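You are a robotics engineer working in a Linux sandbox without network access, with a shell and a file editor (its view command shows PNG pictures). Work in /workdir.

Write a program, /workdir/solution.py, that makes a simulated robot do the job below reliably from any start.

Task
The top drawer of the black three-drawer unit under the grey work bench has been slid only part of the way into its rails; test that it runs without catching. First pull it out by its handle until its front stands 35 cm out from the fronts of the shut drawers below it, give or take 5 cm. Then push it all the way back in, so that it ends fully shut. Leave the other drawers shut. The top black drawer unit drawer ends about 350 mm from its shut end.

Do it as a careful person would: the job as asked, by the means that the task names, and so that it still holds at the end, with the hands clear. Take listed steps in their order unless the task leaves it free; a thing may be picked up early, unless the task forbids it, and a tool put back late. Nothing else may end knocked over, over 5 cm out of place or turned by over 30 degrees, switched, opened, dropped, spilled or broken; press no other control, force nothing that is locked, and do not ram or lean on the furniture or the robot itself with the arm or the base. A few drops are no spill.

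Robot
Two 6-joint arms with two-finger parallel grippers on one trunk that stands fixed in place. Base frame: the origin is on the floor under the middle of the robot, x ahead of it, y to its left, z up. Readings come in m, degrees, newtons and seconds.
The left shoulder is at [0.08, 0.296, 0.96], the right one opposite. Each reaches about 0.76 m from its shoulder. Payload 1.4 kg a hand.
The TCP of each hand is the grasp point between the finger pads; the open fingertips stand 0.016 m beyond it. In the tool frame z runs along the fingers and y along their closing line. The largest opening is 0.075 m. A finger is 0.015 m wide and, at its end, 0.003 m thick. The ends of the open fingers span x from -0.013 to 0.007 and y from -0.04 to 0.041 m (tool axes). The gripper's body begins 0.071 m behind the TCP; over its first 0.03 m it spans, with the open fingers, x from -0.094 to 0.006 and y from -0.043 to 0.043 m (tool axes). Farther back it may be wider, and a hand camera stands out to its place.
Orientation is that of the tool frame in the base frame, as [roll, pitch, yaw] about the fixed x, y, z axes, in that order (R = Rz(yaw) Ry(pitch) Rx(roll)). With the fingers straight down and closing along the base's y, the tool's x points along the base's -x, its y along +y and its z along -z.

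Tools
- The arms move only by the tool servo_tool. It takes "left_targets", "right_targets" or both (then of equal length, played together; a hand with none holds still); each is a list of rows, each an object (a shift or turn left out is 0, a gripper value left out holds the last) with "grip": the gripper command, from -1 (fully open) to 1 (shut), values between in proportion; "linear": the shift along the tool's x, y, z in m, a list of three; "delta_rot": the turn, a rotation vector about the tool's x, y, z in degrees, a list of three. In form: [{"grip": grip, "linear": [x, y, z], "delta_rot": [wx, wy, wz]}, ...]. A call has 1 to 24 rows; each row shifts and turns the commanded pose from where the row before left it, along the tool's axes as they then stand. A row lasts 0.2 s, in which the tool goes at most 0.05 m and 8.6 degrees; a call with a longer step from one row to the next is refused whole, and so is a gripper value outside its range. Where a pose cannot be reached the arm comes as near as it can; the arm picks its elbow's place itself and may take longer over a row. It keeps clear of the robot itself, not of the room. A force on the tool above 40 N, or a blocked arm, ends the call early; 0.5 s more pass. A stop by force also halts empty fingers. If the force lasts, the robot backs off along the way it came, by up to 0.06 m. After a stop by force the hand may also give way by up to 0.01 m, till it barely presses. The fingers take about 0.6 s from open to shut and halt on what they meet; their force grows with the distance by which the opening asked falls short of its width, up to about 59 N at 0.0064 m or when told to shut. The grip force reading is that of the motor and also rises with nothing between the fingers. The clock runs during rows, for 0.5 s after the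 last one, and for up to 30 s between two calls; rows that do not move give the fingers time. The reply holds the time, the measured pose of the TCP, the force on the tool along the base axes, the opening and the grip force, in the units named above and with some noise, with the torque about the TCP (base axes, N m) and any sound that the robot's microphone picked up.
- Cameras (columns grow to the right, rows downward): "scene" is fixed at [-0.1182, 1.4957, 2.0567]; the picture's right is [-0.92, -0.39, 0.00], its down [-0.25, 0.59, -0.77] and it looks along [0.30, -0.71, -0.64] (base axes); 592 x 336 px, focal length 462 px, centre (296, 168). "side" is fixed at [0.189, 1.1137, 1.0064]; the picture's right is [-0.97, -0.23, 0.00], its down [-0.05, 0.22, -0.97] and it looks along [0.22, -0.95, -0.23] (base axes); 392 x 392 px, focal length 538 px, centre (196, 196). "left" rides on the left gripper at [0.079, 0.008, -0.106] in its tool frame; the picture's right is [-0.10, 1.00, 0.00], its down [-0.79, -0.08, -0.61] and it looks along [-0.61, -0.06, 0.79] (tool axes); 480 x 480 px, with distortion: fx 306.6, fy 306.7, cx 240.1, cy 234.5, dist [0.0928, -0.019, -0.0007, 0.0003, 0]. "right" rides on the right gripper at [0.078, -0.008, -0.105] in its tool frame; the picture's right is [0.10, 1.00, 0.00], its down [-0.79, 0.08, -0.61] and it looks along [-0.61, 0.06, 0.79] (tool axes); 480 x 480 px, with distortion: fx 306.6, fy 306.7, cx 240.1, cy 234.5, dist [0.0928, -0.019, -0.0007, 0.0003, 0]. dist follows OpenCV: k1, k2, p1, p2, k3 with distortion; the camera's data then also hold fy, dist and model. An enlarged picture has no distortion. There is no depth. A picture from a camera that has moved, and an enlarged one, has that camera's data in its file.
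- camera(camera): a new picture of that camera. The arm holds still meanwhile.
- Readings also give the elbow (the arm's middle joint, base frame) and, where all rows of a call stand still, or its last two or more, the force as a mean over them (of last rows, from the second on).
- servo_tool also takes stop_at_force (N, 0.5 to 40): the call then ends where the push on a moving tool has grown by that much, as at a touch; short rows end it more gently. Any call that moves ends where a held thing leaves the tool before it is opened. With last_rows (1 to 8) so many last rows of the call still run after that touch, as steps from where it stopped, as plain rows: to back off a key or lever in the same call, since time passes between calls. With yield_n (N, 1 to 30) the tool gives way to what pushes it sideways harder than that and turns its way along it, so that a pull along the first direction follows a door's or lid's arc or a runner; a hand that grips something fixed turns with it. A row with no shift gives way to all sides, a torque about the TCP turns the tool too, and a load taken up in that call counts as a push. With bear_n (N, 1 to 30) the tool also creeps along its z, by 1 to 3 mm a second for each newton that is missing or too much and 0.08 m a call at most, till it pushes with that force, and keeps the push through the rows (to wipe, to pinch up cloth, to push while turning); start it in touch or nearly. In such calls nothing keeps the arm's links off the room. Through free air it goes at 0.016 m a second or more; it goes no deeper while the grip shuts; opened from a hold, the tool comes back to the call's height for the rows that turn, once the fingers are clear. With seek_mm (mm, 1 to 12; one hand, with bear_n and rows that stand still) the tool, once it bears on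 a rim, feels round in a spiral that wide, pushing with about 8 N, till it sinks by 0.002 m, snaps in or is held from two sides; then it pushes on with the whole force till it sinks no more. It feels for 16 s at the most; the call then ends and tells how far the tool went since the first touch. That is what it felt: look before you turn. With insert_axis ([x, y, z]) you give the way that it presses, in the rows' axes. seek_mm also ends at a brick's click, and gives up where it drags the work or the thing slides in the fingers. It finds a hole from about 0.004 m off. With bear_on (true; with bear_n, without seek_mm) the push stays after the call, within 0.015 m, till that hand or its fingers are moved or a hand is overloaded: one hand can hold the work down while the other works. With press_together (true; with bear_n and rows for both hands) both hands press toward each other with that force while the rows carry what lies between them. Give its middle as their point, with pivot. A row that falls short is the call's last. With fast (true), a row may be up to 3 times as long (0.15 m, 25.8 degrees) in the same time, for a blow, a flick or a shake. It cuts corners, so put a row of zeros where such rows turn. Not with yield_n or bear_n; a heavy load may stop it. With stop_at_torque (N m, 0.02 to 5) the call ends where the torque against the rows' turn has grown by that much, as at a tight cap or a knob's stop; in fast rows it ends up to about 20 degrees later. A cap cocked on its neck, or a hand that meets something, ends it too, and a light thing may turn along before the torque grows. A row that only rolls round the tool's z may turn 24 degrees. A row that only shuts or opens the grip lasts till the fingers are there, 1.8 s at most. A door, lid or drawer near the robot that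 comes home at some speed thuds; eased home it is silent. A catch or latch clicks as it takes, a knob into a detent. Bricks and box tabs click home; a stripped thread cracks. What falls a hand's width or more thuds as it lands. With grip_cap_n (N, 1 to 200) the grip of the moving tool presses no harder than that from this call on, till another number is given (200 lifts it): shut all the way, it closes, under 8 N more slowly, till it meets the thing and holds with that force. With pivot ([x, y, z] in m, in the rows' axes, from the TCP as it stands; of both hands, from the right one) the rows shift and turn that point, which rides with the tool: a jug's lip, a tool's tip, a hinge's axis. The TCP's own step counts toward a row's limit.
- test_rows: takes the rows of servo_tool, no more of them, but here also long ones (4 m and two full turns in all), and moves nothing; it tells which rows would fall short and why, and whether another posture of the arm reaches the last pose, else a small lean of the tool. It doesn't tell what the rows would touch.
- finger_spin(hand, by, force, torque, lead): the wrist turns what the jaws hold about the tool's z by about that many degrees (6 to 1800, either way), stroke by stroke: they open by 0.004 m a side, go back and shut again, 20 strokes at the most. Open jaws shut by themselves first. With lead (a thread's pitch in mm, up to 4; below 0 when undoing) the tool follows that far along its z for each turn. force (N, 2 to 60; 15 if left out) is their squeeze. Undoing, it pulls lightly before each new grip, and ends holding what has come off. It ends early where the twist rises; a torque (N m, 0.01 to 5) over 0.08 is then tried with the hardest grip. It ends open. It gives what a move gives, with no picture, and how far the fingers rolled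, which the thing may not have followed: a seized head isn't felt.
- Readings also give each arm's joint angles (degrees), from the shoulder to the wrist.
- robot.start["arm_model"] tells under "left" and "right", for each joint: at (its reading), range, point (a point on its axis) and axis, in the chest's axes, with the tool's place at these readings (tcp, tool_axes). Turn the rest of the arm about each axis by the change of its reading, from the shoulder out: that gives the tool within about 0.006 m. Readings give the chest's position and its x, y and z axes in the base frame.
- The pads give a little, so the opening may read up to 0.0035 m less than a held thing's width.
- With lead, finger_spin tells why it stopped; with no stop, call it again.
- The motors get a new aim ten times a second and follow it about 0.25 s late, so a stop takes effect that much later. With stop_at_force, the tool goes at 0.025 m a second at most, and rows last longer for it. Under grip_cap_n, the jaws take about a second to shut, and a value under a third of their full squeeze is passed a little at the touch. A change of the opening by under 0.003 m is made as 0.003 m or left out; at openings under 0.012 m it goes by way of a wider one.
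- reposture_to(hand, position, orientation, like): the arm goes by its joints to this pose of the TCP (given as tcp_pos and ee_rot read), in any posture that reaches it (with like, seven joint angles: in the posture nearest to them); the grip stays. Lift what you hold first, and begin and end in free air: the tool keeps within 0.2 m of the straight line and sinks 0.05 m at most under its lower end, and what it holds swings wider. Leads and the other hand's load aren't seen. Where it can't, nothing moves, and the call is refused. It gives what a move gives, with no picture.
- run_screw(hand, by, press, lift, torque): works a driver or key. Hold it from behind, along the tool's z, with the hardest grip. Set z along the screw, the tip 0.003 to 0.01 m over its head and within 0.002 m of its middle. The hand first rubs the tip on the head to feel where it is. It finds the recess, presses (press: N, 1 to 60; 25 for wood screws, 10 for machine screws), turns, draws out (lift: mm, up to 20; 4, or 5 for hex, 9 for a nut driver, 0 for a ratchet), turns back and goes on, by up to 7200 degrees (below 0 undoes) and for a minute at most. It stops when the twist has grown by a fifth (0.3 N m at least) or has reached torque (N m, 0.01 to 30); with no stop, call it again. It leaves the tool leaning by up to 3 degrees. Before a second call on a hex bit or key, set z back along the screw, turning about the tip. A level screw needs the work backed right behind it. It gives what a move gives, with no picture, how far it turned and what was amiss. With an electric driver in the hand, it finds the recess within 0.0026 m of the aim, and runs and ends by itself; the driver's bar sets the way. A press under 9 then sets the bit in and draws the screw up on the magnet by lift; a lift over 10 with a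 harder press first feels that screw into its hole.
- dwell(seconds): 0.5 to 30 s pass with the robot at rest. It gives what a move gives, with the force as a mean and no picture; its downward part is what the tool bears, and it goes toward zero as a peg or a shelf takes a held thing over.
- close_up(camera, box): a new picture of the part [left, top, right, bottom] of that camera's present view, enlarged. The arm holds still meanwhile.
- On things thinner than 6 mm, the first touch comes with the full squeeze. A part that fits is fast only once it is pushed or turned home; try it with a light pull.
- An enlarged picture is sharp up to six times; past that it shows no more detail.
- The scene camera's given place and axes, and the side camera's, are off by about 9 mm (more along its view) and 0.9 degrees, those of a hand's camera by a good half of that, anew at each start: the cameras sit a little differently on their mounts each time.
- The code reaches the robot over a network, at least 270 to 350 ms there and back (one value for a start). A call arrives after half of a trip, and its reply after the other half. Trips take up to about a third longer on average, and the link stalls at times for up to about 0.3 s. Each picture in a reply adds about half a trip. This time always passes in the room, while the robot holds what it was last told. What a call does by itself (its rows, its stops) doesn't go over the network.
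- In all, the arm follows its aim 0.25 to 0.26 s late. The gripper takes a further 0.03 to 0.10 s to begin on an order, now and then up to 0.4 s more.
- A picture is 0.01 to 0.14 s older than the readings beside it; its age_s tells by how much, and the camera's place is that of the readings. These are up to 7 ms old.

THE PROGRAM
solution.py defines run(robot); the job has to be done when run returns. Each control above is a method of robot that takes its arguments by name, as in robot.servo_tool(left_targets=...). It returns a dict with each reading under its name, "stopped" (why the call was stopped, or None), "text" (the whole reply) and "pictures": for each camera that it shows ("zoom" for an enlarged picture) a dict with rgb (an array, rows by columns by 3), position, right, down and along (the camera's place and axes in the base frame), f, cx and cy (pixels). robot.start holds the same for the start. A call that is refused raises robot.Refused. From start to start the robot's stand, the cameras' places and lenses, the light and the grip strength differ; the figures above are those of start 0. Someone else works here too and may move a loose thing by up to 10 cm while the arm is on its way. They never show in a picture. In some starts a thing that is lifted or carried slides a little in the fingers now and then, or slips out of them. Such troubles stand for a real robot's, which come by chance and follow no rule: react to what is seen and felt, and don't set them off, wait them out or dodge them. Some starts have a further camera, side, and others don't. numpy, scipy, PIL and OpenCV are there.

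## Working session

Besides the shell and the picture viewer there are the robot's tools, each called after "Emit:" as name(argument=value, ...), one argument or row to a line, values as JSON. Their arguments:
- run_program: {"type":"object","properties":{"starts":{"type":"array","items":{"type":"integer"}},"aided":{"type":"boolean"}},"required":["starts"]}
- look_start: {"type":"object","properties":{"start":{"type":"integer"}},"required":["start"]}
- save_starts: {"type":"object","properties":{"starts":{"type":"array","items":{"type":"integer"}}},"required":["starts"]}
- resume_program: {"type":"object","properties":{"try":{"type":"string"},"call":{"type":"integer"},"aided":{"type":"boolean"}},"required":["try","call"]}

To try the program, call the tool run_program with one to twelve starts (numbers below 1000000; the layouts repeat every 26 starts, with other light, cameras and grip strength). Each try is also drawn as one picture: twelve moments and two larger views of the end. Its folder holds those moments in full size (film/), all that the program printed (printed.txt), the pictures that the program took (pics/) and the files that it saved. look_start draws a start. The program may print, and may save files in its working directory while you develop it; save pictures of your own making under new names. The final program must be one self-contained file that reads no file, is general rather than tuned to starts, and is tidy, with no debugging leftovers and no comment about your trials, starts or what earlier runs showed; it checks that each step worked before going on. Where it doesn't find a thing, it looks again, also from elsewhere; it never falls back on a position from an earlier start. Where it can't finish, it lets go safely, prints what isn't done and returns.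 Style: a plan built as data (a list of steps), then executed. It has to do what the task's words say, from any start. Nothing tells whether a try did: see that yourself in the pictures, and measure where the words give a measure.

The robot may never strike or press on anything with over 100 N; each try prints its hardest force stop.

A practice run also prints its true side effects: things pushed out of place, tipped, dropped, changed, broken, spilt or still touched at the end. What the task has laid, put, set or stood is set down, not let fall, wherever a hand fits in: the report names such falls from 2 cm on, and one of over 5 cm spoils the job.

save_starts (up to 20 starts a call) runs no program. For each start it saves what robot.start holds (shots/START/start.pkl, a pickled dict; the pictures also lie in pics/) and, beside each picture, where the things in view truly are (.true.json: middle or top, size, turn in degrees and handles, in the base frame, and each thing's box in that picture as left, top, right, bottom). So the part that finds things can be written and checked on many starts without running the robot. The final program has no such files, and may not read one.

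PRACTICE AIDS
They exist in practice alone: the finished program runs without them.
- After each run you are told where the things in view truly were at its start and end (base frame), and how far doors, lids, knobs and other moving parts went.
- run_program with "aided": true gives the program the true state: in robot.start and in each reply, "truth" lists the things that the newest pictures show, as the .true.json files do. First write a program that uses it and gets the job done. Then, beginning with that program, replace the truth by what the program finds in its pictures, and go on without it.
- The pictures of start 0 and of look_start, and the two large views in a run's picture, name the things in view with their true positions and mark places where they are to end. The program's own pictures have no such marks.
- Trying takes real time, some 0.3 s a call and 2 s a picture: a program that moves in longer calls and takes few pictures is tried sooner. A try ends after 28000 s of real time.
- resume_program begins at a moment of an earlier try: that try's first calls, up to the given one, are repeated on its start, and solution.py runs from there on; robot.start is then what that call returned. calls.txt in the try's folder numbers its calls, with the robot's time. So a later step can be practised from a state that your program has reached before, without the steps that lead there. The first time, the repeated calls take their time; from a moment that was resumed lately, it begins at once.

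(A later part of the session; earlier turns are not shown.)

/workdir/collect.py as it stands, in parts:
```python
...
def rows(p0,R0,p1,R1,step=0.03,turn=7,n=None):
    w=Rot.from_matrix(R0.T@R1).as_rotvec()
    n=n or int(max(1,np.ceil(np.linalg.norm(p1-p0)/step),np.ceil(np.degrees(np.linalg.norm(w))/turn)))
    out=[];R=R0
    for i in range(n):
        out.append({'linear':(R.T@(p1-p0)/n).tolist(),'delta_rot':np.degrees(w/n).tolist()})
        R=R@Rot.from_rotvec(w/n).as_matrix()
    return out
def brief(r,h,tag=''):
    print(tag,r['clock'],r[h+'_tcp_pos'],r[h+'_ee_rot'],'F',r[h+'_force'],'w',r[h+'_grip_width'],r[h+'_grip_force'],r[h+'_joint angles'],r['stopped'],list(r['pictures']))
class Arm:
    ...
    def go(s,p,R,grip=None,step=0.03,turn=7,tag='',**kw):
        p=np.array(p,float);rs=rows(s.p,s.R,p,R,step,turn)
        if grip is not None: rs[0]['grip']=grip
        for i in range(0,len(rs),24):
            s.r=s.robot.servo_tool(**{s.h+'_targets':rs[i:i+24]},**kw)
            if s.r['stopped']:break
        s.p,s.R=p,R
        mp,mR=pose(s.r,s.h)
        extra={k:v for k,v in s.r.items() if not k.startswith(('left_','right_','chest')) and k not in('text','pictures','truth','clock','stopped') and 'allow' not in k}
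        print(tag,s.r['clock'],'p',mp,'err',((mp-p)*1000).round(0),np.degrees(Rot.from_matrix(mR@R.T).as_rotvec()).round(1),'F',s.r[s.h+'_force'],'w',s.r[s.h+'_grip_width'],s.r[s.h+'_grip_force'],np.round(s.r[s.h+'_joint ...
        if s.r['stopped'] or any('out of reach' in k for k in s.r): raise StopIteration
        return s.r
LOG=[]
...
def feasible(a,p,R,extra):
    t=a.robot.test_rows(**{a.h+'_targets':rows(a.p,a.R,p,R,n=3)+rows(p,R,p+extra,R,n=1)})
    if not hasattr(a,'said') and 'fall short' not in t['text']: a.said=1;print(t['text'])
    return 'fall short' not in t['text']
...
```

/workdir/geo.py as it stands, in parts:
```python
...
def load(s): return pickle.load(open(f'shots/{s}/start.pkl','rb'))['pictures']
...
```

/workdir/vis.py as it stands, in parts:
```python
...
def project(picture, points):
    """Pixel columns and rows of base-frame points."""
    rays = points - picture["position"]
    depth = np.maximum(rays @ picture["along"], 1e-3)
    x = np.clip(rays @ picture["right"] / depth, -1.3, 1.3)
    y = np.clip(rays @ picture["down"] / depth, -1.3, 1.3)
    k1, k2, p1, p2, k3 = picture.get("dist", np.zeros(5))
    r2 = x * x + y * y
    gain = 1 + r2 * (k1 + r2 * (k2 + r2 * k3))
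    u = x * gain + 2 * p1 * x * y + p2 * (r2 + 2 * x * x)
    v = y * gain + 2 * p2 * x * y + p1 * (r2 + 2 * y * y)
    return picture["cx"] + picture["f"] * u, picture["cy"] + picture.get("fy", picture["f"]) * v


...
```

View /tmp/a.png

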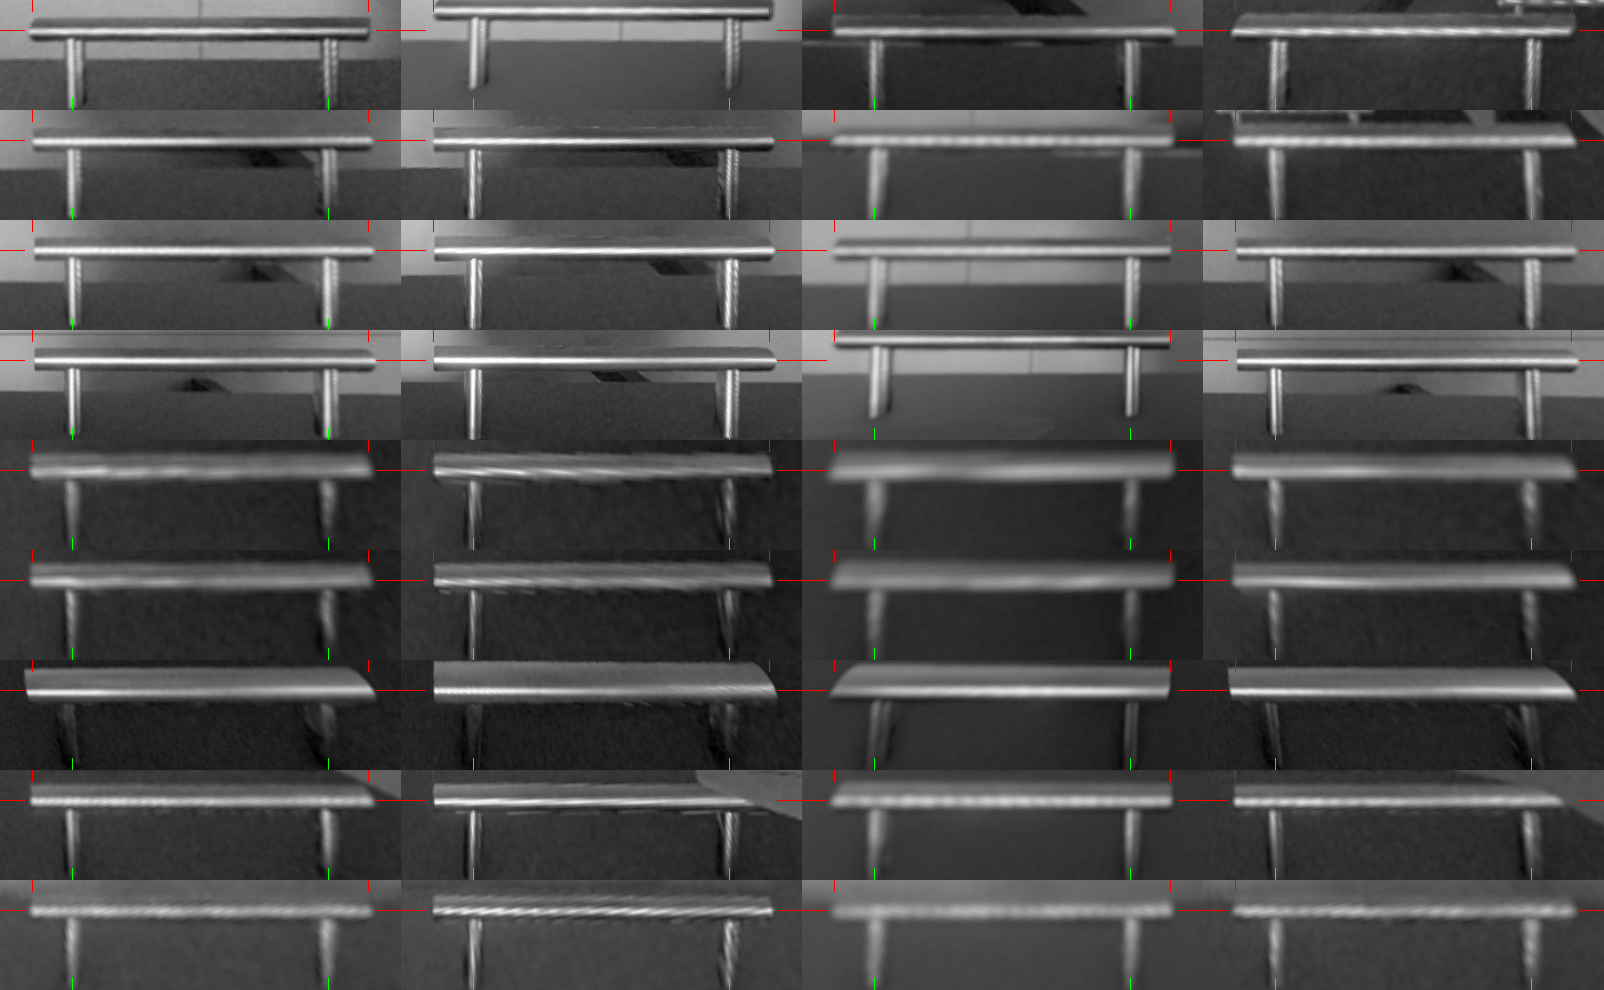

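```bash
cd /workdir && cat > solution.py <<'EOF'
"""Pulls the top drawer of the unit under the bench out to 35 cm by its handle, then pushes it shut.

The hand cameras find the bar handles; those of the shut drawers give the line from which the
opening is measured. The hand rolls round the bar on the way: upright near the robot's trunk,
flat under the bench. Lengths are in metres, dips and swings in degrees, yaws in radians.
"""
from collections import namedtuple

import cv2
import numpy as np
from scipy import ndimage
from scipy.spatial.transform import Rotation

# The job.
GOAL_OPENING = 0.35
GOAL_TOLERANCE = 0.04
FLUSH_TOLERANCE = 0.012
HOME_ZONE = 0.045           # the last stretch, through which the drawer is eased
FORCE_LIMIT = 33.0          # N; a drawer that takes more than this has caught
RETRIES = 4

# The handles: a level steel bar on two posts.
BAR_LENGTH, BAR_WIDTH, POST_SPAN = 0.168, 0.012, 0.128
LEAST_SCORE = 0.45
TOP_HANDLE_BOX = ([0.25, -0.25, 0.48], [0.62, 0.25, 0.70])

# The robot.
HAND_LENGTH = 0.186         # from the wrist to the TCP
LEAST_WRIST_X = 0.214       # any nearer, the forearm meets the trunk's plate
WRIST_LAG = 0.006           # how far the wrist trails its command with the drawer in hand
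WIDE, OPEN, LOOSE, SHUT = -0.6, -0.05, 0.3, 1.0
GRIP_ASIDE, GRIP_DEPTH = 0.015, 0.005
FINGERS_DOWN = np.diag([-1.0, 1.0, -1.0])
SURVEY_AXES = Rotation.from_euler("y", -8, degrees=True).as_matrix() @ FINGERS_DOWN
REST_PLACE = (0.33, 0.33, 0.92)

# Places to look from, in the order in which they are tried.
SURVEY_PLACES = [(0.34, 0.12, 0.86), (0.29, 0.10, 0.88), (0.38, 0.20, 0.92), (0.42, 0.10, 0.92)]
CLOSE_VIEWS = [(0.09, 0.03, 0.0), (0.11, 0.03, 0.02), (0.17, 0.05, 0.0), (0.14, 0.08, 0.05)]   # back, aside, out
LOW_VIEWS = [(0.085, 0.03, -0.04), (0.085, 0.06, 0.0), (0.10, 0.0, -0.07)]                     # out, aside, up
FLUSH_VIEWS = [(0.14, 0.02, 0.045), (0.14, 0.0, 0.07), (0.17, 0.04, 0.05), (0.20, 0.0, 0.10)]  # out, aside, up

Handle = namedtuple("Handle", "middle yaw score")
Step = namedtuple("Step", "name action again_from")


class Setback(Exception):
    """A step did not work."""


# ---------------------------------------------------------------- seeing

def level_axes(yaw):
    """The level directions into the unit and along its handles."""
    return np.array([np.cos(yaw), np.sin(yaw), 0.0]), np.array([-np.sin(yaw), np.cos(yaw), 0.0])


def project(picture, points):
    """Pixel columns and rows of base-frame points."""
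    rays = points - picture["position"]
    depth = np.maximum(rays @ picture["along"], 1e-3)
    x = np.clip(rays @ picture["right"] / depth, -1.3, 1.3)
    y = np.clip(rays @ picture["down"] / depth, -1.3, 1.3)
    k1, k2, p1, p2, k3 = picture.get("dist", np.zeros(5))
    r2 = x * x + y * y
    gain = 1 + r2 * (k1 + r2 * (k2 + r2 * k3))
    u = x * gain + 2 * p1 * x * y + p2 * (r2 + 2 * x * x)
    v = y * gain + 2 * p2 * x * y + p1 * (r2 + 2 * y * y)
    return picture["cx"] + picture["f"] * u, picture["cy"] + picture.get("fy", picture["f"]) * v


def plan_view(picture, shade, origin, yaw, xs, ys):
    """The picture's shades laid on the level plane through origin, and where that is in view."""
    inward, along = level_axes(yaw)
    points = origin + xs[:, None, None] * inward + ys[None, :, None] * along
    u, v = (a.astype(np.float32) for a in project(picture, points))
    gripper_row = 0.78 * shade.shape[0]
    seen = (u >= 0) & (u <= shade.shape[1] - 1) & (v >= 0) & (v <= gripper_row)
    return cv2.remap(shade, u, v, cv2.INTER_LINEAR, borderMode=cv2.BORDER_REPLICATE), seen


def rise(shades, cells, axis=0):
    """By how much each cell outshines both of its neighbours so many cells away."""
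    return shades - np.maximum(np.roll(shades, cells, axis), np.roll(shades, -cells, axis))


def ridges(view, axis):
    """How clearly each cell lies on a thin bright line across this axis, from 0 to 1."""
    height = np.maximum(np.maximum(rise(view, 2, axis), rise(view, 4, axis)), 0)
    return ndimage.maximum_filter1d(height / (height + 0.3), 3, axis)


def handle_scores(bars, posts, seen, cells, slope, cell_size):
    """How well a handle with this slope fits with its middle on each of the cells, from 0 to 1."""
    end, post = round(BAR_LENGTH / 2 / cell_size), round(POST_SPAN / 2 / cell_size)

    def mean(layer, backs, alongs):
        return np.mean([layer[cells[0] + round(back - slope * along), cells[1] + round(along + slope * back)]
                        for back in backs for along in alongs], 0)

    bar = np.min([mean(bars, [0], third) for third in np.array_split(np.arange(3 - end, end - 2, 3), 3)], 0)
    bar -= 0.7 * mean(bars, [0], [-end - 8, -end - 4, end + 4, end + 8])
    legs = np.minimum(mean(posts, [6, 8, 10], [-post]), mean(posts, [6, 8, 10], [post]))
    legs -= mean(posts, [8], range(8 - post, post - 7, 4))
    whole = mean(seen, [0], [-end - 2, end + 2]) == 1
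    return np.sqrt(np.maximum(bar, 0) * np.maximum(legs, 0)) * whole


def match_handle(picture, shade, low, high):
    """The best rough fit of a handle with its middle in a box; its size in the picture gives its height."""
    cell_size = 0.0025
    xs = np.arange(low[0] - 0.05, high[0] + 0.05, cell_size)
    ys = np.arange(low[1] - 0.12, high[1] + 0.12, cell_size)
    inside = np.outer((xs >= low[0]) & (xs <= high[0]), (ys >= low[1]) & (ys <= high[1]))
    eye_height = picture["position"][2]
    best = Handle(None, None, 0.0)
    for drop in np.exp(np.arange(np.log(max(eye_height - high[2], 0.06)), np.log(eye_height - low[2]), 0.03)):
        smooth = cv2.GaussianBlur(shade, (0, 0), max(0.6, 0.4 * cell_size * picture["f"] / drop))
        view, seen = plan_view(picture, smooth, np.array([0, 0, eye_height - drop]), 0, xs, ys)
        bars = ridges(cv2.blur(view, (5, 1)), 0) * seen
        posts = ridges(cv2.blur(view, (1, 3)), 1) * seen
        cells = np.nonzero(inside & (bars > 0.2))
        if not cells[0].size:
            continue
        for slope in np.linspace(-0.21, 0.21, 15):
            scores = handle_scores(bars, posts, seen, cells, slope, cell_size)
            k = np.argmax(scores)
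            if scores[k] > best.score:
                middle = np.array([xs[cells[0][k]], ys[cells[1][k]], eye_height - drop])
                best = Handle(middle, np.arctan(slope), float(scores[k]))
    return best


def sharpen(picture, shade, rough):
    """Sets a rough fit onto the bright streaks of the bar and its posts, and ranges it by their span."""
    across = np.linspace(-0.012, 0.012, 97)

    def bar_profile(turn):
        lengthwise = np.linspace(-0.45, 0.45, 150) * BAR_LENGTH
        return plan_view(picture, shade, rough.middle, turn, across, lengthwise)[0].mean(1)

    def streak(profile):
        return across[16:-16][np.argmax(rise(ndimage.gaussian_filter1d(profile, 4), 16)[16:-16])]

    yaw = max(rough.yaw + np.linspace(-0.06, 0.06, 41), key=lambda turn: np.sum(np.diff(bar_profile(turn)) ** 2))
    inward, along = level_axes(yaw)
    middle = rough.middle + inward * streak(bar_profile(yaw))
    posts = []
    for post in (-POST_SPAN / 2, POST_SPAN / 2):
        view, _ = plan_view(picture, shade, middle, yaw, np.linspace(0.014, 0.03, 17), post + across)
        posts.append(post + streak(view.mean(0)))
    ray = middle + along * np.mean(posts) - picture["position"]
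    return Handle(picture["position"] + ray * POST_SPAN / (posts[1] - posts[0]), yaw, rough.score)


def find_handle(picture, low, high):
    """The handle whose middle lies in the box between these two corners, or None."""
    shade = np.log(picture["rgb"].astype(np.float32).mean(2) + 10)
    rough = match_handle(picture, shade, low, high)
    return sharpen(picture, shade, rough) if rough.score >= LEAST_SCORE else None


# ---------------------------------------------------------------- moving

class Arm:
    """One arm, with its last readings and the pose that it was last told to take."""

    def __init__(self, robot, name):
        self.robot, self.name = robot, name
        self.side = 1 if name == "left" else -1
        self.read(robot.start)
        self.aim, self.aim_axes = self.position, self.axes

    def read(self, reply):
        self.position = np.array(reply[f"{self.name}_tcp_pos"], float)
        self.axes = Rotation.from_euler("xyz", reply[f"{self.name}_ee_rot"], degrees=True).as_matrix()
        self.force = np.array(reply[f"{self.name}_force"], float)
        self.width = reply[f"{self.name}_grip_width"]
        self.heard_click = "click" in str(reply.get("heard"))
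        self.stopped = bool(reply.get("stopped"))
        self.fell_short = any("out of reach" in key for key in reply)

    def picture(self):
        return self.robot.camera(camera=self.name)["pictures"][self.name]

    def rows_to(self, aim, aim_axes, stride):
        """The rows of a straight way from the commanded pose to a new one."""
        shift, turn = aim - self.aim, Rotation.from_matrix(self.aim_axes.T @ aim_axes).as_rotvec()
        count = int(np.ceil(max(1, np.linalg.norm(shift) / stride, np.degrees(np.linalg.norm(turn)) / 7)))
        rows = []
        for k in range(count):
            axes = self.aim_axes @ Rotation.from_rotvec(turn * k / count).as_matrix()
            rows.append({"linear": (axes.T @ shift / count).tolist(), "delta_rot": np.degrees(turn / count).tolist()})
        return rows

    def command(self, aim, aim_axes, grip=None, stride=0.03, **limits):
        """Takes the commanded pose to a new one; tells whether it went all the way."""
        rows = self.rows_to(aim, aim_axes, stride)
        if grip is not None:
            rows[0]["grip"] = grip
        for first in range(0, len(rows), 24):
            self.read(self.robot.servo_tool(**{f"{self.name}_targets": rows[first:first + 24]}, **limits))
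            if self.stopped or self.fell_short:
                self.aim, self.aim_axes = self.position, self.axes
                return False
        self.aim, self.aim_axes = aim, aim_axes
        return True

    def aim_for(self, position, axes):
        """The command that brings the hand to this pose, if it goes on trailing as it does now."""
        return self.aim + position - self.position, axes @ self.axes.T @ self.aim_axes

    def reaches(self, position, axes):
        rows = self.rows_to(*self.aim_for(position, axes), stride=0.03)
        return "fall short" not in self.robot.test_rows(**{f"{self.name}_targets": rows[:24]})["text"]

    def travel(self, position, axes, **how):
        """Goes to a pose through free air."""
        self.command(*self.aim_for(position, axes), **how)
        if self.stopped or np.linalg.norm(self.position - position) > 0.03:
            raise Setback(f"the {self.name} hand did not get to {np.round(position, 3)}")

    def set_grip(self, grip):
        self.command(self.aim, self.aim_axes, grip)

    def relax(self):
        """Stops pulling or pushing on what the hand holds."""
        self.command(self.position, self.axes, stride=0.006)


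# ---------------------------------------------------------------- the job

class Job:
    """What is known of the drawer, and the steps that work it."""

    def __init__(self, robot):
        self.robot = robot
        self.arms = [Arm(robot, "left"), Arm(robot, "right")]
        self.arm = None             # the one that works the drawer
        self.bar = None             # the middle of the top handle
        self.yaw = 0.0              # its turn, as the working hand sees it
        self.run_line = None        # a vector along the rails, summed from what was seen and felt
        self.shut_line = None       # a point on the handle of a shut drawer
        self.farthest = None        # the top handle's place at the end of the pull
        self.hand_to_bar = None     # set while the fingers are round the bar
        self.latched = False
        self.most_drag = 0.0

    @property
    def outward(self):
        return self.run_line / np.linalg.norm(self.run_line)

    @property
    def opening(self):
        return float((self.bar - self.shut_line) @ self.outward)

    # Postures.

    def beside_bar(self, out, aside, up):
        """A point so far from the bar's middle toward the robot, toward the working arm's side, and up."""
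        return self.bar + out * self.outward + aside * self.arm.side * level_axes(self.yaw)[1] + [0, 0, up]

    def behind_bar(self, back, aside, out=0.0):
        """A point so far back from the bar on the way along which the fingers come to it."""
        dip = np.radians(max(self.working_dip(), self.least_dip(self.bar[0])))
        return self.beside_bar(out + back * np.cos(dip), aside, back * np.sin(dip))

    def working_dip(self, further=0.0):
        """The dip that keeps the hand under the bench's edge when the drawer is so much further out."""
        opening = np.inf if self.shut_line is None else self.opening + further
        return np.interp(opening, [0.05, 0.2], [36, 72])

    @staticmethod
    def least_dip(x):
        """The dip that keeps the forearm off the trunk with the TCP at this x."""
        return np.degrees(np.arccos(np.clip((x - LEAST_WRIST_X) / HAND_LENGTH, -1, 1)))

    def dip_of(self, axes):
        closing = axes[:, 1] * self.arm.side
        return np.degrees(np.arctan2(-closing @ self.outward, closing[2]))

    def hand_pose(self, position, dip, wrist_lag=0.0):
        """The hand closing across the bar, its camera outward; far out, it swings along the bar for reach."""
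        dip = max(dip, self.least_dip(position[0] + wrist_lag))
        swing = np.interp(position[0], [0.44, 0.66], [-12, 25])
        ahead = np.array([[0, 0, 1], [self.arm.side, 0, 0], [0, self.arm.side, 0]])
        aimed = Rotation.from_euler("yz", [np.radians(dip), self.yaw]).as_matrix() @ ahead
        return position, aimed @ Rotation.from_euler("y", -swing, degrees=True).as_matrix()

    # Looking and feeling.

    def pictures_from(self, places, dip, grip):
        """A picture from each of these places that is in reach, taken when it is asked for."""
        for place in places:
            pose = self.hand_pose(place, dip)
            if self.arm.reaches(*pose):
                self.arm.travel(*pose, grip=grip)
                yield self.arm.picture()

    def check_grip(self):
        if abs(self.arm.width - BAR_WIDTH) > 0.005:
            raise Setback("the handle is not between the fingers")

    def slide(self, distance, stride=0.006):
        """Moves the held drawer out by about this distance (in, if negative); tells how far it followed."""
        arm, way, before = self.arm, np.sign(distance), self.bar
        lag = (arm.aim - arm.position) @ self.outward
        dip = self.working_dip(distance) + self.dip_of(arm.aim_axes) - self.dip_of(arm.axes)
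        pose = self.hand_pose(arm.position + self.outward * (distance + lag), dip, way * WRIST_LAG)
        arm.command(*pose, stride=stride, stop_at_force=max(FORCE_LIMIT - float(np.linalg.norm(arm.force)), 3.0))
        self.check_grip()
        self.bar = arm.position + self.hand_to_bar
        self.run_line = self.run_line + way * (self.bar - before) * [1, 1, 0]
        return way * (self.bar - before) @ self.outward

    def slide_to(self, opening, slack):
        """Moves the held drawer to this opening; within slack of it, it is left where it stops following."""
        way = np.sign(opening - self.opening)
        for _ in range(14):
            stretch = min(way * (opening - self.opening), 0.05)
            if stretch < 0.004:
                return
            followed = self.slide(way * stretch)
            if followed < stretch / 3 and abs(opening - self.opening) < slack:
                return
            if self.arm.stopped:
                break
            self.most_drag = max(self.most_drag, abs(self.arm.force @ self.outward))
        raise Setback(f"the drawer did not run on from {self.opening * 100:.0f} cm out")

    # Steps.

    def survey(self):
        """Looks down with both hands till two pictures agree on the top handle; the nearer arm takes the job."""
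        seen = []
        for x, y, z in SURVEY_PLACES:
            for arm in self.arms:
                arm.travel(np.array([x, arm.side * y, z]), SURVEY_AXES, grip=SHUT)
            for handle in filter(None, [find_handle(arm.picture(), *TOP_HANDLE_BOX) for arm in self.arms]):
                seen.append(handle)
                alike = [other for other in seen if np.linalg.norm(other.middle - handle.middle) < 0.08]
                if len(alike) > 1:
                    self.bar = np.mean([other.middle for other in alike], 0)
                    self.yaw = np.mean([other.yaw for other in alike])
                    self.run_line = -0.2 * level_axes(self.yaw)[0]
                    self.arm, idle = self.arms if self.bar[1] > 0 else self.arms[::-1]
                    self.rest(idle)
                    return
        raise Setback("no handle was seen")

    def look_closely(self):
        places = [self.behind_bar(*view) for view in CLOSE_VIEWS]
        for picture in self.pictures_from(places, self.working_dip(), WIDE):
            handle = find_handle(picture, self.bar - [0.12, 0.1, 0.05], self.bar + [0.12, 0.1, 0.05])
            if handle:
                self.bar, self.yaw = handle.middle, handle.yaw
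                return
        raise Setback("the top handle was not seen from close by")

    def find_shut_line(self):
        """Looks under the top drawer for the handle of a shut one."""
        places = [self.beside_bar(*view) for view in LOW_VIEWS]
        for picture in self.pictures_from(places, self.working_dip(), SHUT):
            handle = find_handle(picture, self.bar + [-0.03, -0.09, -0.5], self.bar + [0.4, 0.09, -0.12])
            if handle:
                self.shut_line = handle.middle
                print(f"The top drawer stands {self.opening * 100:.1f} cm out.")
                return
        raise Setback("no handle of a lower drawer was seen")

    def take_handle(self):
        self.look_closely()
        place, axes = self.hand_pose(self.behind_bar(-GRIP_DEPTH, GRIP_ASIDE), self.working_dip())
        self.arm.travel(*self.hand_pose(self.behind_bar(0.04, GRIP_ASIDE), self.working_dip()), grip=OPEN)
        self.hand_to_bar = self.bar - place
        self.arm.travel(place, axes, stride=0.006, stop_at_force=20)
        self.arm.set_grip(SHUT)
        self.check_grip()
        self.hand_to_bar = self.bar - self.arm.position

    def pull_out(self):
        """Pulls as near to the goal as the upright hand has room for, and lets the drawer stand there."""
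        if self.farthest is not None:
            return
        goal = min(GOAL_OPENING, self.opening + self.arm.position[0] - LEAST_WRIST_X)
        self.slide_to(goal, slack=0.015)
        self.arm.relax()
        self.arm.set_grip(LOOSE)
        self.robot.dwell(seconds=2)
        self.arm.set_grip(SHUT)
        self.check_grip()
        self.bar = self.arm.position + self.hand_to_bar
        if abs(self.opening - GOAL_OPENING) > GOAL_TOLERANCE:
            raise Setback(f"the drawer stands {self.opening * 100:.1f} cm out")
        self.farthest = self.bar
        print(f"Pulled out to {self.opening * 100:.1f} cm.")

    def push_shut(self):
        """Pushes the drawer in and eases it home, till it has clicked and stands or will go no further."""
        if self.opening > HOME_ZONE:
            self.slide_to(HOME_ZONE, slack=0.015)
        self.latched = False
        for _ in range(14):
            followed = self.slide(-0.01, stride=0.0015)
            self.latched |= self.arm.heard_click
            if followed < 0.003 and (self.latched or self.arm.stopped):
                self.arm.relax()
                return
        raise Setback("the drawer did not come to its stop")

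    def let_go(self):
        if self.hand_to_bar is None:
            return
        self.arm.relax()
        self.arm.set_grip(OPEN)
        if self.arm.width < 2 * BAR_WIDTH:
            raise Setback("the fingers did not open")
        away = self.arm.position + self.behind_bar(0.1, 0) - self.bar
        self.arm.travel(*self.hand_pose(away, self.dip_of(self.arm.axes)), stride=0.015)
        self.hand_to_bar = None

    def check_flush(self):
        """Sees that the top handle lies in line with the two below it."""
        places = [self.beside_bar(*view) for view in FLUSH_VIEWS]
        for picture in self.pictures_from(places, 58, SHUT):
            handles = [find_handle(picture, self.bar + [-0.08, -0.07, low], self.bar + [0.1, 0.07, high])
                       for low, high in ((-0.05, 0.05), (-0.27, -0.1), (-0.5, -0.3))]
            if all(handles):
                top, middle, bottom = (handle.middle for handle in handles)
                in_line = bottom + (middle - bottom) * (top[2] - bottom[2]) / (middle[2] - bottom[2])
                proud = (top - in_line) @ self.outward
                if proud > FLUSH_TOLERANCE:
                    raise Setback(f"the drawer is still {proud * 100:.1f} cm out")
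                print(f"The top handle is in line with the lower ones to {abs(proud) * 1000:.0f} mm.")
                return
        if not self.latched:
            raise Setback("the drawer was neither heard nor seen to shut")

    def check_travel(self):
        """The way back to the stop tells once more how far out the drawer stood."""
        travel = (self.farthest - self.bar) @ self.outward
        if abs(travel - GOAL_OPENING) > GOAL_TOLERANCE:
            self.shut_line, self.farthest = self.bar, None
            raise Setback(f"the drawer had stood {travel * 100:.1f} cm out")
        print(f"The drawer ran {travel * 100:.1f} cm to its stop; it took about {self.most_drag:.0f} N at most.")

    def withdraw(self):
        self.let_go()
        if self.arm:
            self.rest(self.arm)

    @staticmethod
    def rest(arm):
        arm.travel(np.multiply(REST_PLACE, [1, arm.side, 1]), FINGERS_DOWN, grip=OPEN)


PLAN = [
    Step("find the top drawer", Job.survey, again_from=Job.survey),
    Step("look at its handle", Job.look_closely, again_from=Job.survey),
    Step("measure how far it stands out", Job.find_shut_line, again_from=Job.look_closely),
    Step("take the handle", Job.take_handle, again_from=Job.take_handle),
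    Step("pull the drawer out to 35 cm", Job.pull_out, again_from=Job.take_handle),
    Step("push it shut", Job.push_shut, again_from=Job.take_handle),
    Step("let go of the handle", Job.let_go, again_from=Job.let_go),
    Step("see that the drawer is shut", Job.check_flush, again_from=Job.take_handle),
    Step("check how far it ran", Job.check_travel, again_from=Job.take_handle),
    Step("bring the hand clear", Job.withdraw, again_from=Job.withdraw),
]


def attempt(job, name, action):
    """Runs one action and tells whether it worked."""
    try:
        action(job)
    except (Setback, job.robot.Refused) as trouble:
        print(f"Could not {name}: {trouble}.")
        return False
    return True


def run(robot):
    job = Job(robot)
    actions = [step.action for step in PLAN]
    index, retries = 0, RETRIES
    while index < len(PLAN):
        step = PLAN[index]
        if attempt(job, step.name, step.action):
            index += 1
            continue
        index = actions.index(step.again_from)
        retries -= 1
        if retries < 0 or not attempt(job, "let go of the handle", Job.let_go):
            attempt(job, "bring the hand clear", Job.withdraw)
            print("Not done: " + "; ".join(step.name for step in PLAN[index:]) + ".")
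            return
    print("Done: the top drawer ran out and back in, and is shut.")
EOF
cp solution.py final.py
cat > dbg.txt <<'EOF'


# ---- debug wrappers
import pickle
np.set_printoptions(precision=4,suppress=True,linewidth=200)
_cmd=Arm.command;_pic=Arm.picture;_find=find_handle;_run=run;LOG=[];OUT=[]
def _log(*a):
    OUT.append(' '.join(str(x) for x in a));open('trace.txt','w').write('\n'.join(OUT)+'\n')
def _c(s,aim,ax,grip=None,stride=0.03,**k):
    import inspect
    ok=_cmd(s,aim,ax,grip,stride,**k)
    who='/'.join(f.function for f in inspect.stack(0)[1:3][::-1])
    c=s.axes[:,1]*s.side
    _log(who,s.last['clock'],s.name[0],s.position,'err',((s.position-aim)*1000).round(0),np.degrees(Rotation.from_matrix(s.axes@ax.T).as_rotvec()).round(1),'dip %.0f'%np.degrees(np.arctan2(c[0],c[2])),'F',s.force,'w',s.width,np.round(s.last[s.name+'_joint angles']).astype(int),{k:v for k,v in s.last.items() if not k.startswith(('left_','right_','chest')) and k not in('text','pictures','truth','clock','stopped') and 'allow' not in k} or '')
    return ok
_read=Arm.read
def _r(s,reply): s.last=reply;_read(s,reply)
def _p(s,tag=''):
    p=_pic(s);LOG.append(dict(cam=s.name,pic=p,tag=tag or str(len(LOG))));pickle.dump(LOG,open('log.pkl','wb'));return p
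def find_handle(p,lo,hi):
    h=_find(p,lo,hi);_log('  SEEN',h and (h.middle,round(float(np.degrees(h.yaw)),1),round(h.score,2)));return h
Arm.command=_c;Arm.read=_r;Arm.picture=_p
EOF
cat > snaps.txt <<'EOF'
_relax=Arm.relax;_sg=Arm.set_grip
def _g(s,g):
    if g!=SHUT: _p(s,'hold')
    _sg(s,g)
    if g==SHUT and not hasattr(s,'once'): s.once=1;_p(s,'grip')
Arm.set_grip=_g
EOF
cat final.py dbg.txt snaps.txt > solution.py
python3 - <<'EOF'
import sys;sys.path.insert(0,'.')
import final as F,kin,numpy as np,pickle,glob,types
np.set_printoptions(precision=1,suppress=True,linewidth=200)
j=F.Job.__new__(F.Job);j.arm=types.SimpleNamespace(side=1);j.yaw=0;j.run_line=np.array([-1.,0,0])
for x0 in(.362,.462):
  for y in(-0.015,.035,.085):
    j.shut_line=np.array([x0+.2,y,.2]);print(x0,y)
    for o in(.345,.2,.15,.1,.05,-.02):
        j.bar=np.array([x0+.2-o,y,.595]);p,R=j.hand_pose(j.bar,j.working_dip());q,e=kin.ik('left',p,R);print('  ',o,q.round(0),round(e,1),round(j.dip_of(R)))
for d in sorted(glob.glob('runs/008*')):
    L=pickle.load(open(d+'/log.pkl','rb'));H=np.array(L[1]['truth'][0]['handles'][0]);o=''
    for l in L:
        p=l['pic'];t=l['tag']
        if t=='S':h=F.find_handle(p,*F.TOP_HANDLE_BOX);T=H
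        elif t=='A2':h=F.find_handle(p,H-[.12,.1,.05],H+[.12,.1,.05]);T=H
        elif t=='B1':h=F.find_handle(p,H+[-.03,-.09,-.5],H+[.4,.09,-.12]);T=H+[.2,0,-.398]
        else: continue
        o+=f' {t} {h.score:.2f} {(h.middle-T)*1000}'
    print(d[-7:],o)
EOF
```

```text
0.362 -0.015
   0.345 [ 69.  77.   0.  77.  36.  95. -21.] 0.0 89
   0.2 [ 57.  84.   0.  62.  34. 112. -31.] 0.0 72
   0.15 [ 55.  88.   0.  59.  26. 121. -34.] 0.0 60
   0.1 [ 52.  89.   0.  62.   8. 128. -42.] 0.0 48
   0.05 [ 49.  91.   0.  67. -21. 127. -56.] 0.0 36
   -0.02 [ 40.  95.   0.  59. -26. 111. -66.] 0.0 36
0.362 0.035
   0.345 [ 66.  72.   0.  94.  25.  96. -24.] 0.0 89
   0.2 [ 53.  77.   0.  81.  21. 112. -35.] 0.0 72
   0.15 [ 51.  80.   0.  78.  12. 121. -38.] 0.0 60
   0.1 [ 48.  83.   0.  79.  -6. 126. -47.] 0.0 48
   0.05 [ 44.  87.   0.  82. -33. 124. -60.] 0.0 36
   -0.02 [ 36.  90.   0.  73. -36. 107. -69.] 0.0 36
0.362 0.085
   0.345 [ 62.  68.   0. 108.  15.  96. -27.] 0.0 89
   0.2 [ 49.  72.   0.  95.  10. 111. -40.] 0.0 72
   0.15 [ 47.  75.   0.  92.   0. 120. -43.] 0.0 60
   0.1 [ 44.  79.   0.  92. -19. 124. -52.] 0.0 48
   0.05 [ 39.  85.   0.  92. -44. 121. -64.] 0.0 36
   -0.02 [ 30.  88.   0.  83. -44. 103. -72.] 0.0 36
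0.462 -0.015
   0.345 [ 62.  81.   0.  71.  31. 111. -26.] 0.0 72
   0.2 [ 47.  99.   0.  28.  47. 109. -42.] 0.0 72
   0.15 [ 44.  90.   0.  50.  17. 110. -50.] 0.0 60
   0.1 [ 41.  91.   0.  57.  -7. 109. -59.] 0.0 48
   0.05 [ 37.  98.   0.  52. -25. 103. -69.] 0.0 36
   -0.02 [ 30. 116.   0.  14.  -8.  89. -73.] 13.3 36
0.462 0.035
   0.345 [ 59.  74.   0.  89.  18. 111. -29.] 0.0 72
   0.2 [ 43.  85.   0.  59.  28. 108. -47.] 0.0 72
   0.15 [ 40.  83.   0.  69.   4. 109. -54.] 0.0 60
   0.1 [ 36.  85.   0.  72. -18. 106. -63.] 0.0 48
   0.05 [ 32.  93.   0.  66. -34.  99. -72.] 0.0 36
   -0.02 [ 26. 107.   0.  33. -18.  87. -75.] 0.0 36
0.462 0.085
   0.345 [ 54.  70.   0. 102.   7. 112. -34.] 0.0 72
   0.2 [ 39.  79.   0.  75.  17. 108. -51.] 0.0 72
   0.15 [ 35.  78.   0.  82.  -5. 107. -59.] 0.0 60
   0.1 [ 31.  82.   0.  83. -26. 102. -67.] 0.0 48
   0.05 [ 27.  90.   0.  76. -42.  95. -75.] 0.0 36
   -0.02 [ 21. 100.   0.  49. -27.  82. -78.] 0.0 36
_start1  S 0.67 [ -8.7  17.9 -16.5] S 0.67 [ 1.9 11.9 18. ] A2 0.66 [-6.   4.1 10.5] B1 0.72 [-13.    5.4  -3.9]
start10  S 0.67 [  3.  -10.4   3.6] S 0.71 [ -5.1 -13.6  -0.2] A2 0.73 [ 5.9 -3.8  5.7] B1 0.71 [  1.9 -10.8  -7. ]
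start14  S 0.76 [-5.1  2.5 -4.1] S 0.72 [ 11.8 -13.6  11.1] A2 0.67 [  5.3 -13.   12.2] B1 0.73 [ -0.6 -26.1   7.1]
start17  S 0.76 [ -7.  -12.3  11.9] S 0.77 [-0.7 25.6 27.5] A2 0.64 [-7.5 14.6 13.6] B1 0.71 [-12.   42.    9.4]
_start3  S 0.76 [ -2.3 -13.3  -6.1] S 0.76 [10.1  2.   3.8] A2 0.68 [13.3 -4.8  7.8] B1 0.74 [ 8.5 -4.3  1.6]
_start5  S 0.66 [-5.5 -5.8  9.1] S 0.68 [11.6 16.6 19.2] A2 0.60 [-5.7 12.8 14.9] B1 0.74 [-2.4 27.9 13.2]
_start7  S 0.76 [ -5.3 -23.1 -16.5] S 0.71 [  3.4 -16.6  18.3] A2 0.67 [  3.1 -14.7  12.1] B1 0.74 [-15.1 -30.7  -1.2]
_start9  S 0.75 [ -0.6 -10.1  -9.9] S 0.76 [ -5.9 -13.   20.6] A2 0.67 [ 3.9 -7.1 15.7] B1 0.71 [-13.7 -16.2  -1.6]
```

```bash
cd /workdir && python3 - <<'EOF'
s=open('final.py').read()
s=s.replace("across = np.linspace(-0.012, 0.012, 97)","across = np.linspace(-0.017, 0.017, 137)")
s=s.replace("return across[16:-16][np.argmax(rise(ndimage.gaussian_filter1d(profile, 4), 16)[16:-16])]","return across[12:-12][np.argmax(rise(ndimage.gaussian_filter1d(np.exp(2 * profile), 3), 12)[12:-12])]")
a=s.index("# Places to look from");b=s.index("Handle = namedtuple")
s=s[:a]+'''# Places to look from, in the order in which they are tried.
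SURVEY_PLACES = [(0.34, 0.12, 0.86), (0.29, 0.10, 0.88), (0.38, 0.20, 0.92), (0.42, 0.10, 0.92)]
CLOSE_VIEWS = [  # (back, aside, out), grip
    ((0.09, 0.03, 0.06), SHUT), ((0.09, 0.03, 0.0), WIDE), ((0.12, 0.06, 0.08), SHUT), ((0.18, 0.04, 0.0), WIDE)]
LOW_VIEWS = [  # out, aside, up
    (0.085, 0.03, -0.04), (0.085, 0.06, 0.0), (0.10, 0.01, -0.07)]
FLUSH_VIEWS = [  # out, aside, up
    (0.14, 0.04, 0.045), (0.14, 0.06, 0.07), (0.17, 0.06, 0.05), (0.20, 0.03, 0.10)]

'''+s[b:]
s=s.replace('''    def pictures_from(self, places, dip, grip):
        """A picture from each of these places that is in reach, taken when it is asked for."""
        for place in places:''','''    def pictures_from(self, views, dip):
        """A picture for each view (a place and a grip) that is in reach, taken when it is asked for."""
        for place, grip in views:''')
s=s.replace('''        places = [self.behind_bar(*view) for view in CLOSE_VIEWS]
        for picture in self.pictures_from(places, self.working_dip(), WIDE):''','''        views = [(self.behind_bar(*offset), grip) for offset, grip in CLOSE_VIEWS]
        for picture in self.pictures_from(views, self.working_dip()):''')
s=s.replace('''        places = [self.beside_bar(*view) for view in LOW_VIEWS]
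        for picture in self.pictures_from(places, self.working_dip(), SHUT):''','''        views = [(self.beside_bar(*offset), SHUT) for offset in LOW_VIEWS]
        for picture in self.pictures_from(views, self.working_dip()):''')
s=s.replace('''        places = [self.beside_bar(*view) for view in FLUSH_VIEWS]
        for picture in self.pictures_from(places, 58, SHUT):''','''        views = [(self.beside_bar(*offset), SHUT) for offset in FLUSH_VIEWS]
        for picture in self.pictures_from(views, dip=58):''')
s=s.replace("[0.44, 0.66], [-12, 25]","[0.40, 0.66], [-12, 30]")
open('final.py','w').write(s)
EOF
cat final.py dbg.txt snaps.txt > solution.py
cat > ev3.py <<'EOF'
import final as F,numpy as np,pickle,glob
np.set_printoptions(precision=0,suppress=True,linewidth=200)
for d in sorted(glob.glob('runs/008*')):
    L=pickle.load(open(d+'/log.pkl','rb'));H=np.array(L[1]['truth'][0]['handles'][0]);o=''
    for l in L:
        p=l['pic'];t=l['tag']
        if t=='S':h=F.find_handle(p,*F.TOP_HANDLE_BOX);T=H
        elif t in('A0','A1','A2'):h=F.find_handle(p,H-[.12,.1,.05],H+[.12,.1,.05]);T=H
        elif t=='B1':h=F.find_handle(p,H+[-.03,-.09,-.5],H+[.4,.09,-.12]);T=H+[.2,0,-.398]
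        else: continue
        o+=f' {t} {(h.middle-T)*1000}'
    print(d[-7:],o)
EOF
python3 ev3.py; grep -h "^shut" runs/008*/printed.txt | cut -c1-90
```

```text
_start1  S [ -9.  17. -16.] S [ 3. 12. 16.] A0 [-8. 10. 12.] A1 [-6.  6. 12.] A2 [-6.  3. 11.] B1 [-13.   5.  -3.]
start10  S [  4. -12.   1.] S [ -5. -14.  -0.] A0 [  5. -14.   7.] A1 [  6. -10.   6.] A2 [ 6. -5.  6.] B1 [  2. -11.  -7.]
start14  S [-4.  2. -6.] S [ 12. -14.  11.] A0 [  0. -21.  14.] A1 [ -2. -17.  12.] A2 [ -5. -14.  11.] B1 [ -0. -26.   7.]
start17  S [ -8. -12.  14.] S [ 0. 25. 27.] A0 [-8. 34. 17.] A1 [-7. 22. 16.] A2 [-8. 13. 14.] B1 [-12.  42.   9.]
_start3  S [ -2. -14.  -6.] S [10.  1.  4.] A0 [10. -7.  8.] A1 [ 7. -6.  8.] A2 [ 3. -6.  6.] B1 [ 9. -5.  1.]
_start5  S [-15.  -8.   7.] S [13. 16. 16.] A0 [-1. 28. 20.] A1 [-2. 19. 17.] A2 [-6. 12. 15.] B1 [-2. 28. 13.]
_start7  S [ -5. -24. -17.] S [  4. -17.  18.] A0 [-10. -25.  11.] A1 [ -7. -20.  11.] A2 [ -7. -16.  11.] B1 [-14. -31.  -2.]
_start9  S [  1. -10. -12.] S [ -7. -14.  22.] A0 [-10. -16.  13.] A1 [ -7. -11.  15.] A2 [-6. -8. 15.] B1 [-15. -16.   0.]
shut 28.7 p [ 0.3554 -0.0488  0.5902] err [-7.  1.  2.] [ 1.   1.  -2.6] F [-3.4, -1.4, 4.
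shut 27.9 p [ 0.3639 -0.0474  0.5923] err [2. 3. 4.] [ 0.1 -0.5  0.5] F [-0.8, -0.4, 1.9] 
shut 28.0 p [0.4095 0.0385 0.5914] err [-3. -2.  3.] [-0.2  0.3  0.7] F [-1.7, 0.5, 2.7] w
shut 28.0 p [ 0.4604 -0.0488  0.591 ] err [-2.  1.  3.] [-0.2  0.5 -0.1] F [-2.2, -1.2, 2.
shut 29.0 p [0.4595 0.0386 0.5907] err [-3. -1.  3.] [-0.6  1.5  1.5] F [-2.1, -0.1, 0.5] 
shut 28.2 p [ 0.3548 -0.0497  0.5902] err [-7.  0.  2.] [ 0.6  1.  -2.7] F [-0.6, 2.8, 2.7
shut 27.4 p [0.4073 0.0395 0.5912] err [-5. -1.  3.] [-0.3  0.8  0.5] F [-2.5, 2.0, 3.8] w
shut 26.4 p [0.46   0.039  0.5913] err [-2. -1.  3.] [-0.2  0.7  0.6] F [-2.1, 0.7, 2.9] w
```

Emit:
run_program(
  starts=[5,7,17],
)

```text
start 5: the program ran to its end; ended at 83 s after 46 calls; force stops 0; side effects: none; picture: runs/011_start5/film.png
truly, at the start (base frame, m): top black drawer unit drawer middle [0.614, -0.03, 0.571], slid to 0.2 (shut 0.0, open 0.485); masking tape middle [0.578, -0.08, 0.565], turned -90.0 degrees
truly, at the end (base frame, m): top black drawer unit drawer middle [0.814, -0.03, 0.571], slid to -0.0 (shut 0.0, open 0.485)
truly, parts that move: top black drawer unit drawer slides from 0 (shut) to 485 (open) mm: 200 at the start, -0 to 328.8 on the way, -0 at the end; middle black drawer unit drawer slides from 0 (shut) to 485 (open) mm: 0 at the start, 0 to 0 on the way, 0 at the end
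The top drawer stands 20.8 cm out.
Pulled out to 34.0 cm.
The top handle is in line with the lower ones to 1 mm.
The drawer ran 33.1 cm to its stop; it took about 8 N at most.
Done: the top drawer ran out and back in, and is shut.

start 7: the program ran to its end; ended at 91 s after 55 calls; force stops 0; side effects: none; picture: runs/011_start7/film.png
truly, at the start (base frame, m): top black drawer unit drawer middle [0.664, 0.02, 0.571], slid to 0.2 (shut 0.0, open 0.485); masking tape middle [0.628, -0.03, 0.565], turned -90.0 degrees
truly, at the end (base frame, m): top black drawer unit drawer middle [0.864, 0.02, 0.571], slid to -0.0 (shut 0.0, open 0.485)
truly, parts that move: top black drawer unit drawer slides from 0 (shut) to 485 (open) mm: 200 at the start, -0 to 351.4 on the way, -0 at the end; middle black drawer unit drawer slides from 0 (shut) to 485 (open) mm: 0 at the start, 0 to 0 on the way, 0 at the end
The top drawer stands 19.6 cm out.
Pulled out to 34.8 cm.
The top handle is in line with the lower ones to 7 mm.
The drawer ran 36.5 cm to its stop; it took about 10 N at most.
Done: the top drawer ran out and back in, and is shut.

start 17: the program ran to its end; ended at 85 s after 49 calls; force stops 0; side effects: none; picture: runs/011_start17/film.png
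truly, at the start (base frame, m): top black drawer unit drawer middle [0.714, -0.03, 0.571], slid to 0.2 (shut 0.0, open 0.485); masking tape middle [0.678, -0.08, 0.565], turned -90.0 degrees
truly, at the end (base frame, m): top black drawer unit drawer middle [0.914, -0.03, 0.571], slid to 0.0001 (shut 0.0, open 0.485)
truly, parts that move: top black drawer unit drawer slides from 0 (shut) to 485 (open) mm: 200 at the start, -0 to 342.7 on the way, 0.1 at the end; middle black drawer unit drawer slides from 0 (shut) to 485 (open) mm: 0 at the start, 0 to 0 on the way, 0 at the end
The top drawer stands 19.8 cm out.
Pulled out to 35.0 cm.
The top handle is in line with the lower ones to 3 mm.
The drawer ran 35.4 cm to its stop; it took about 9 N at most.
Done: the top drawer ran out and back in, and is shut.
```

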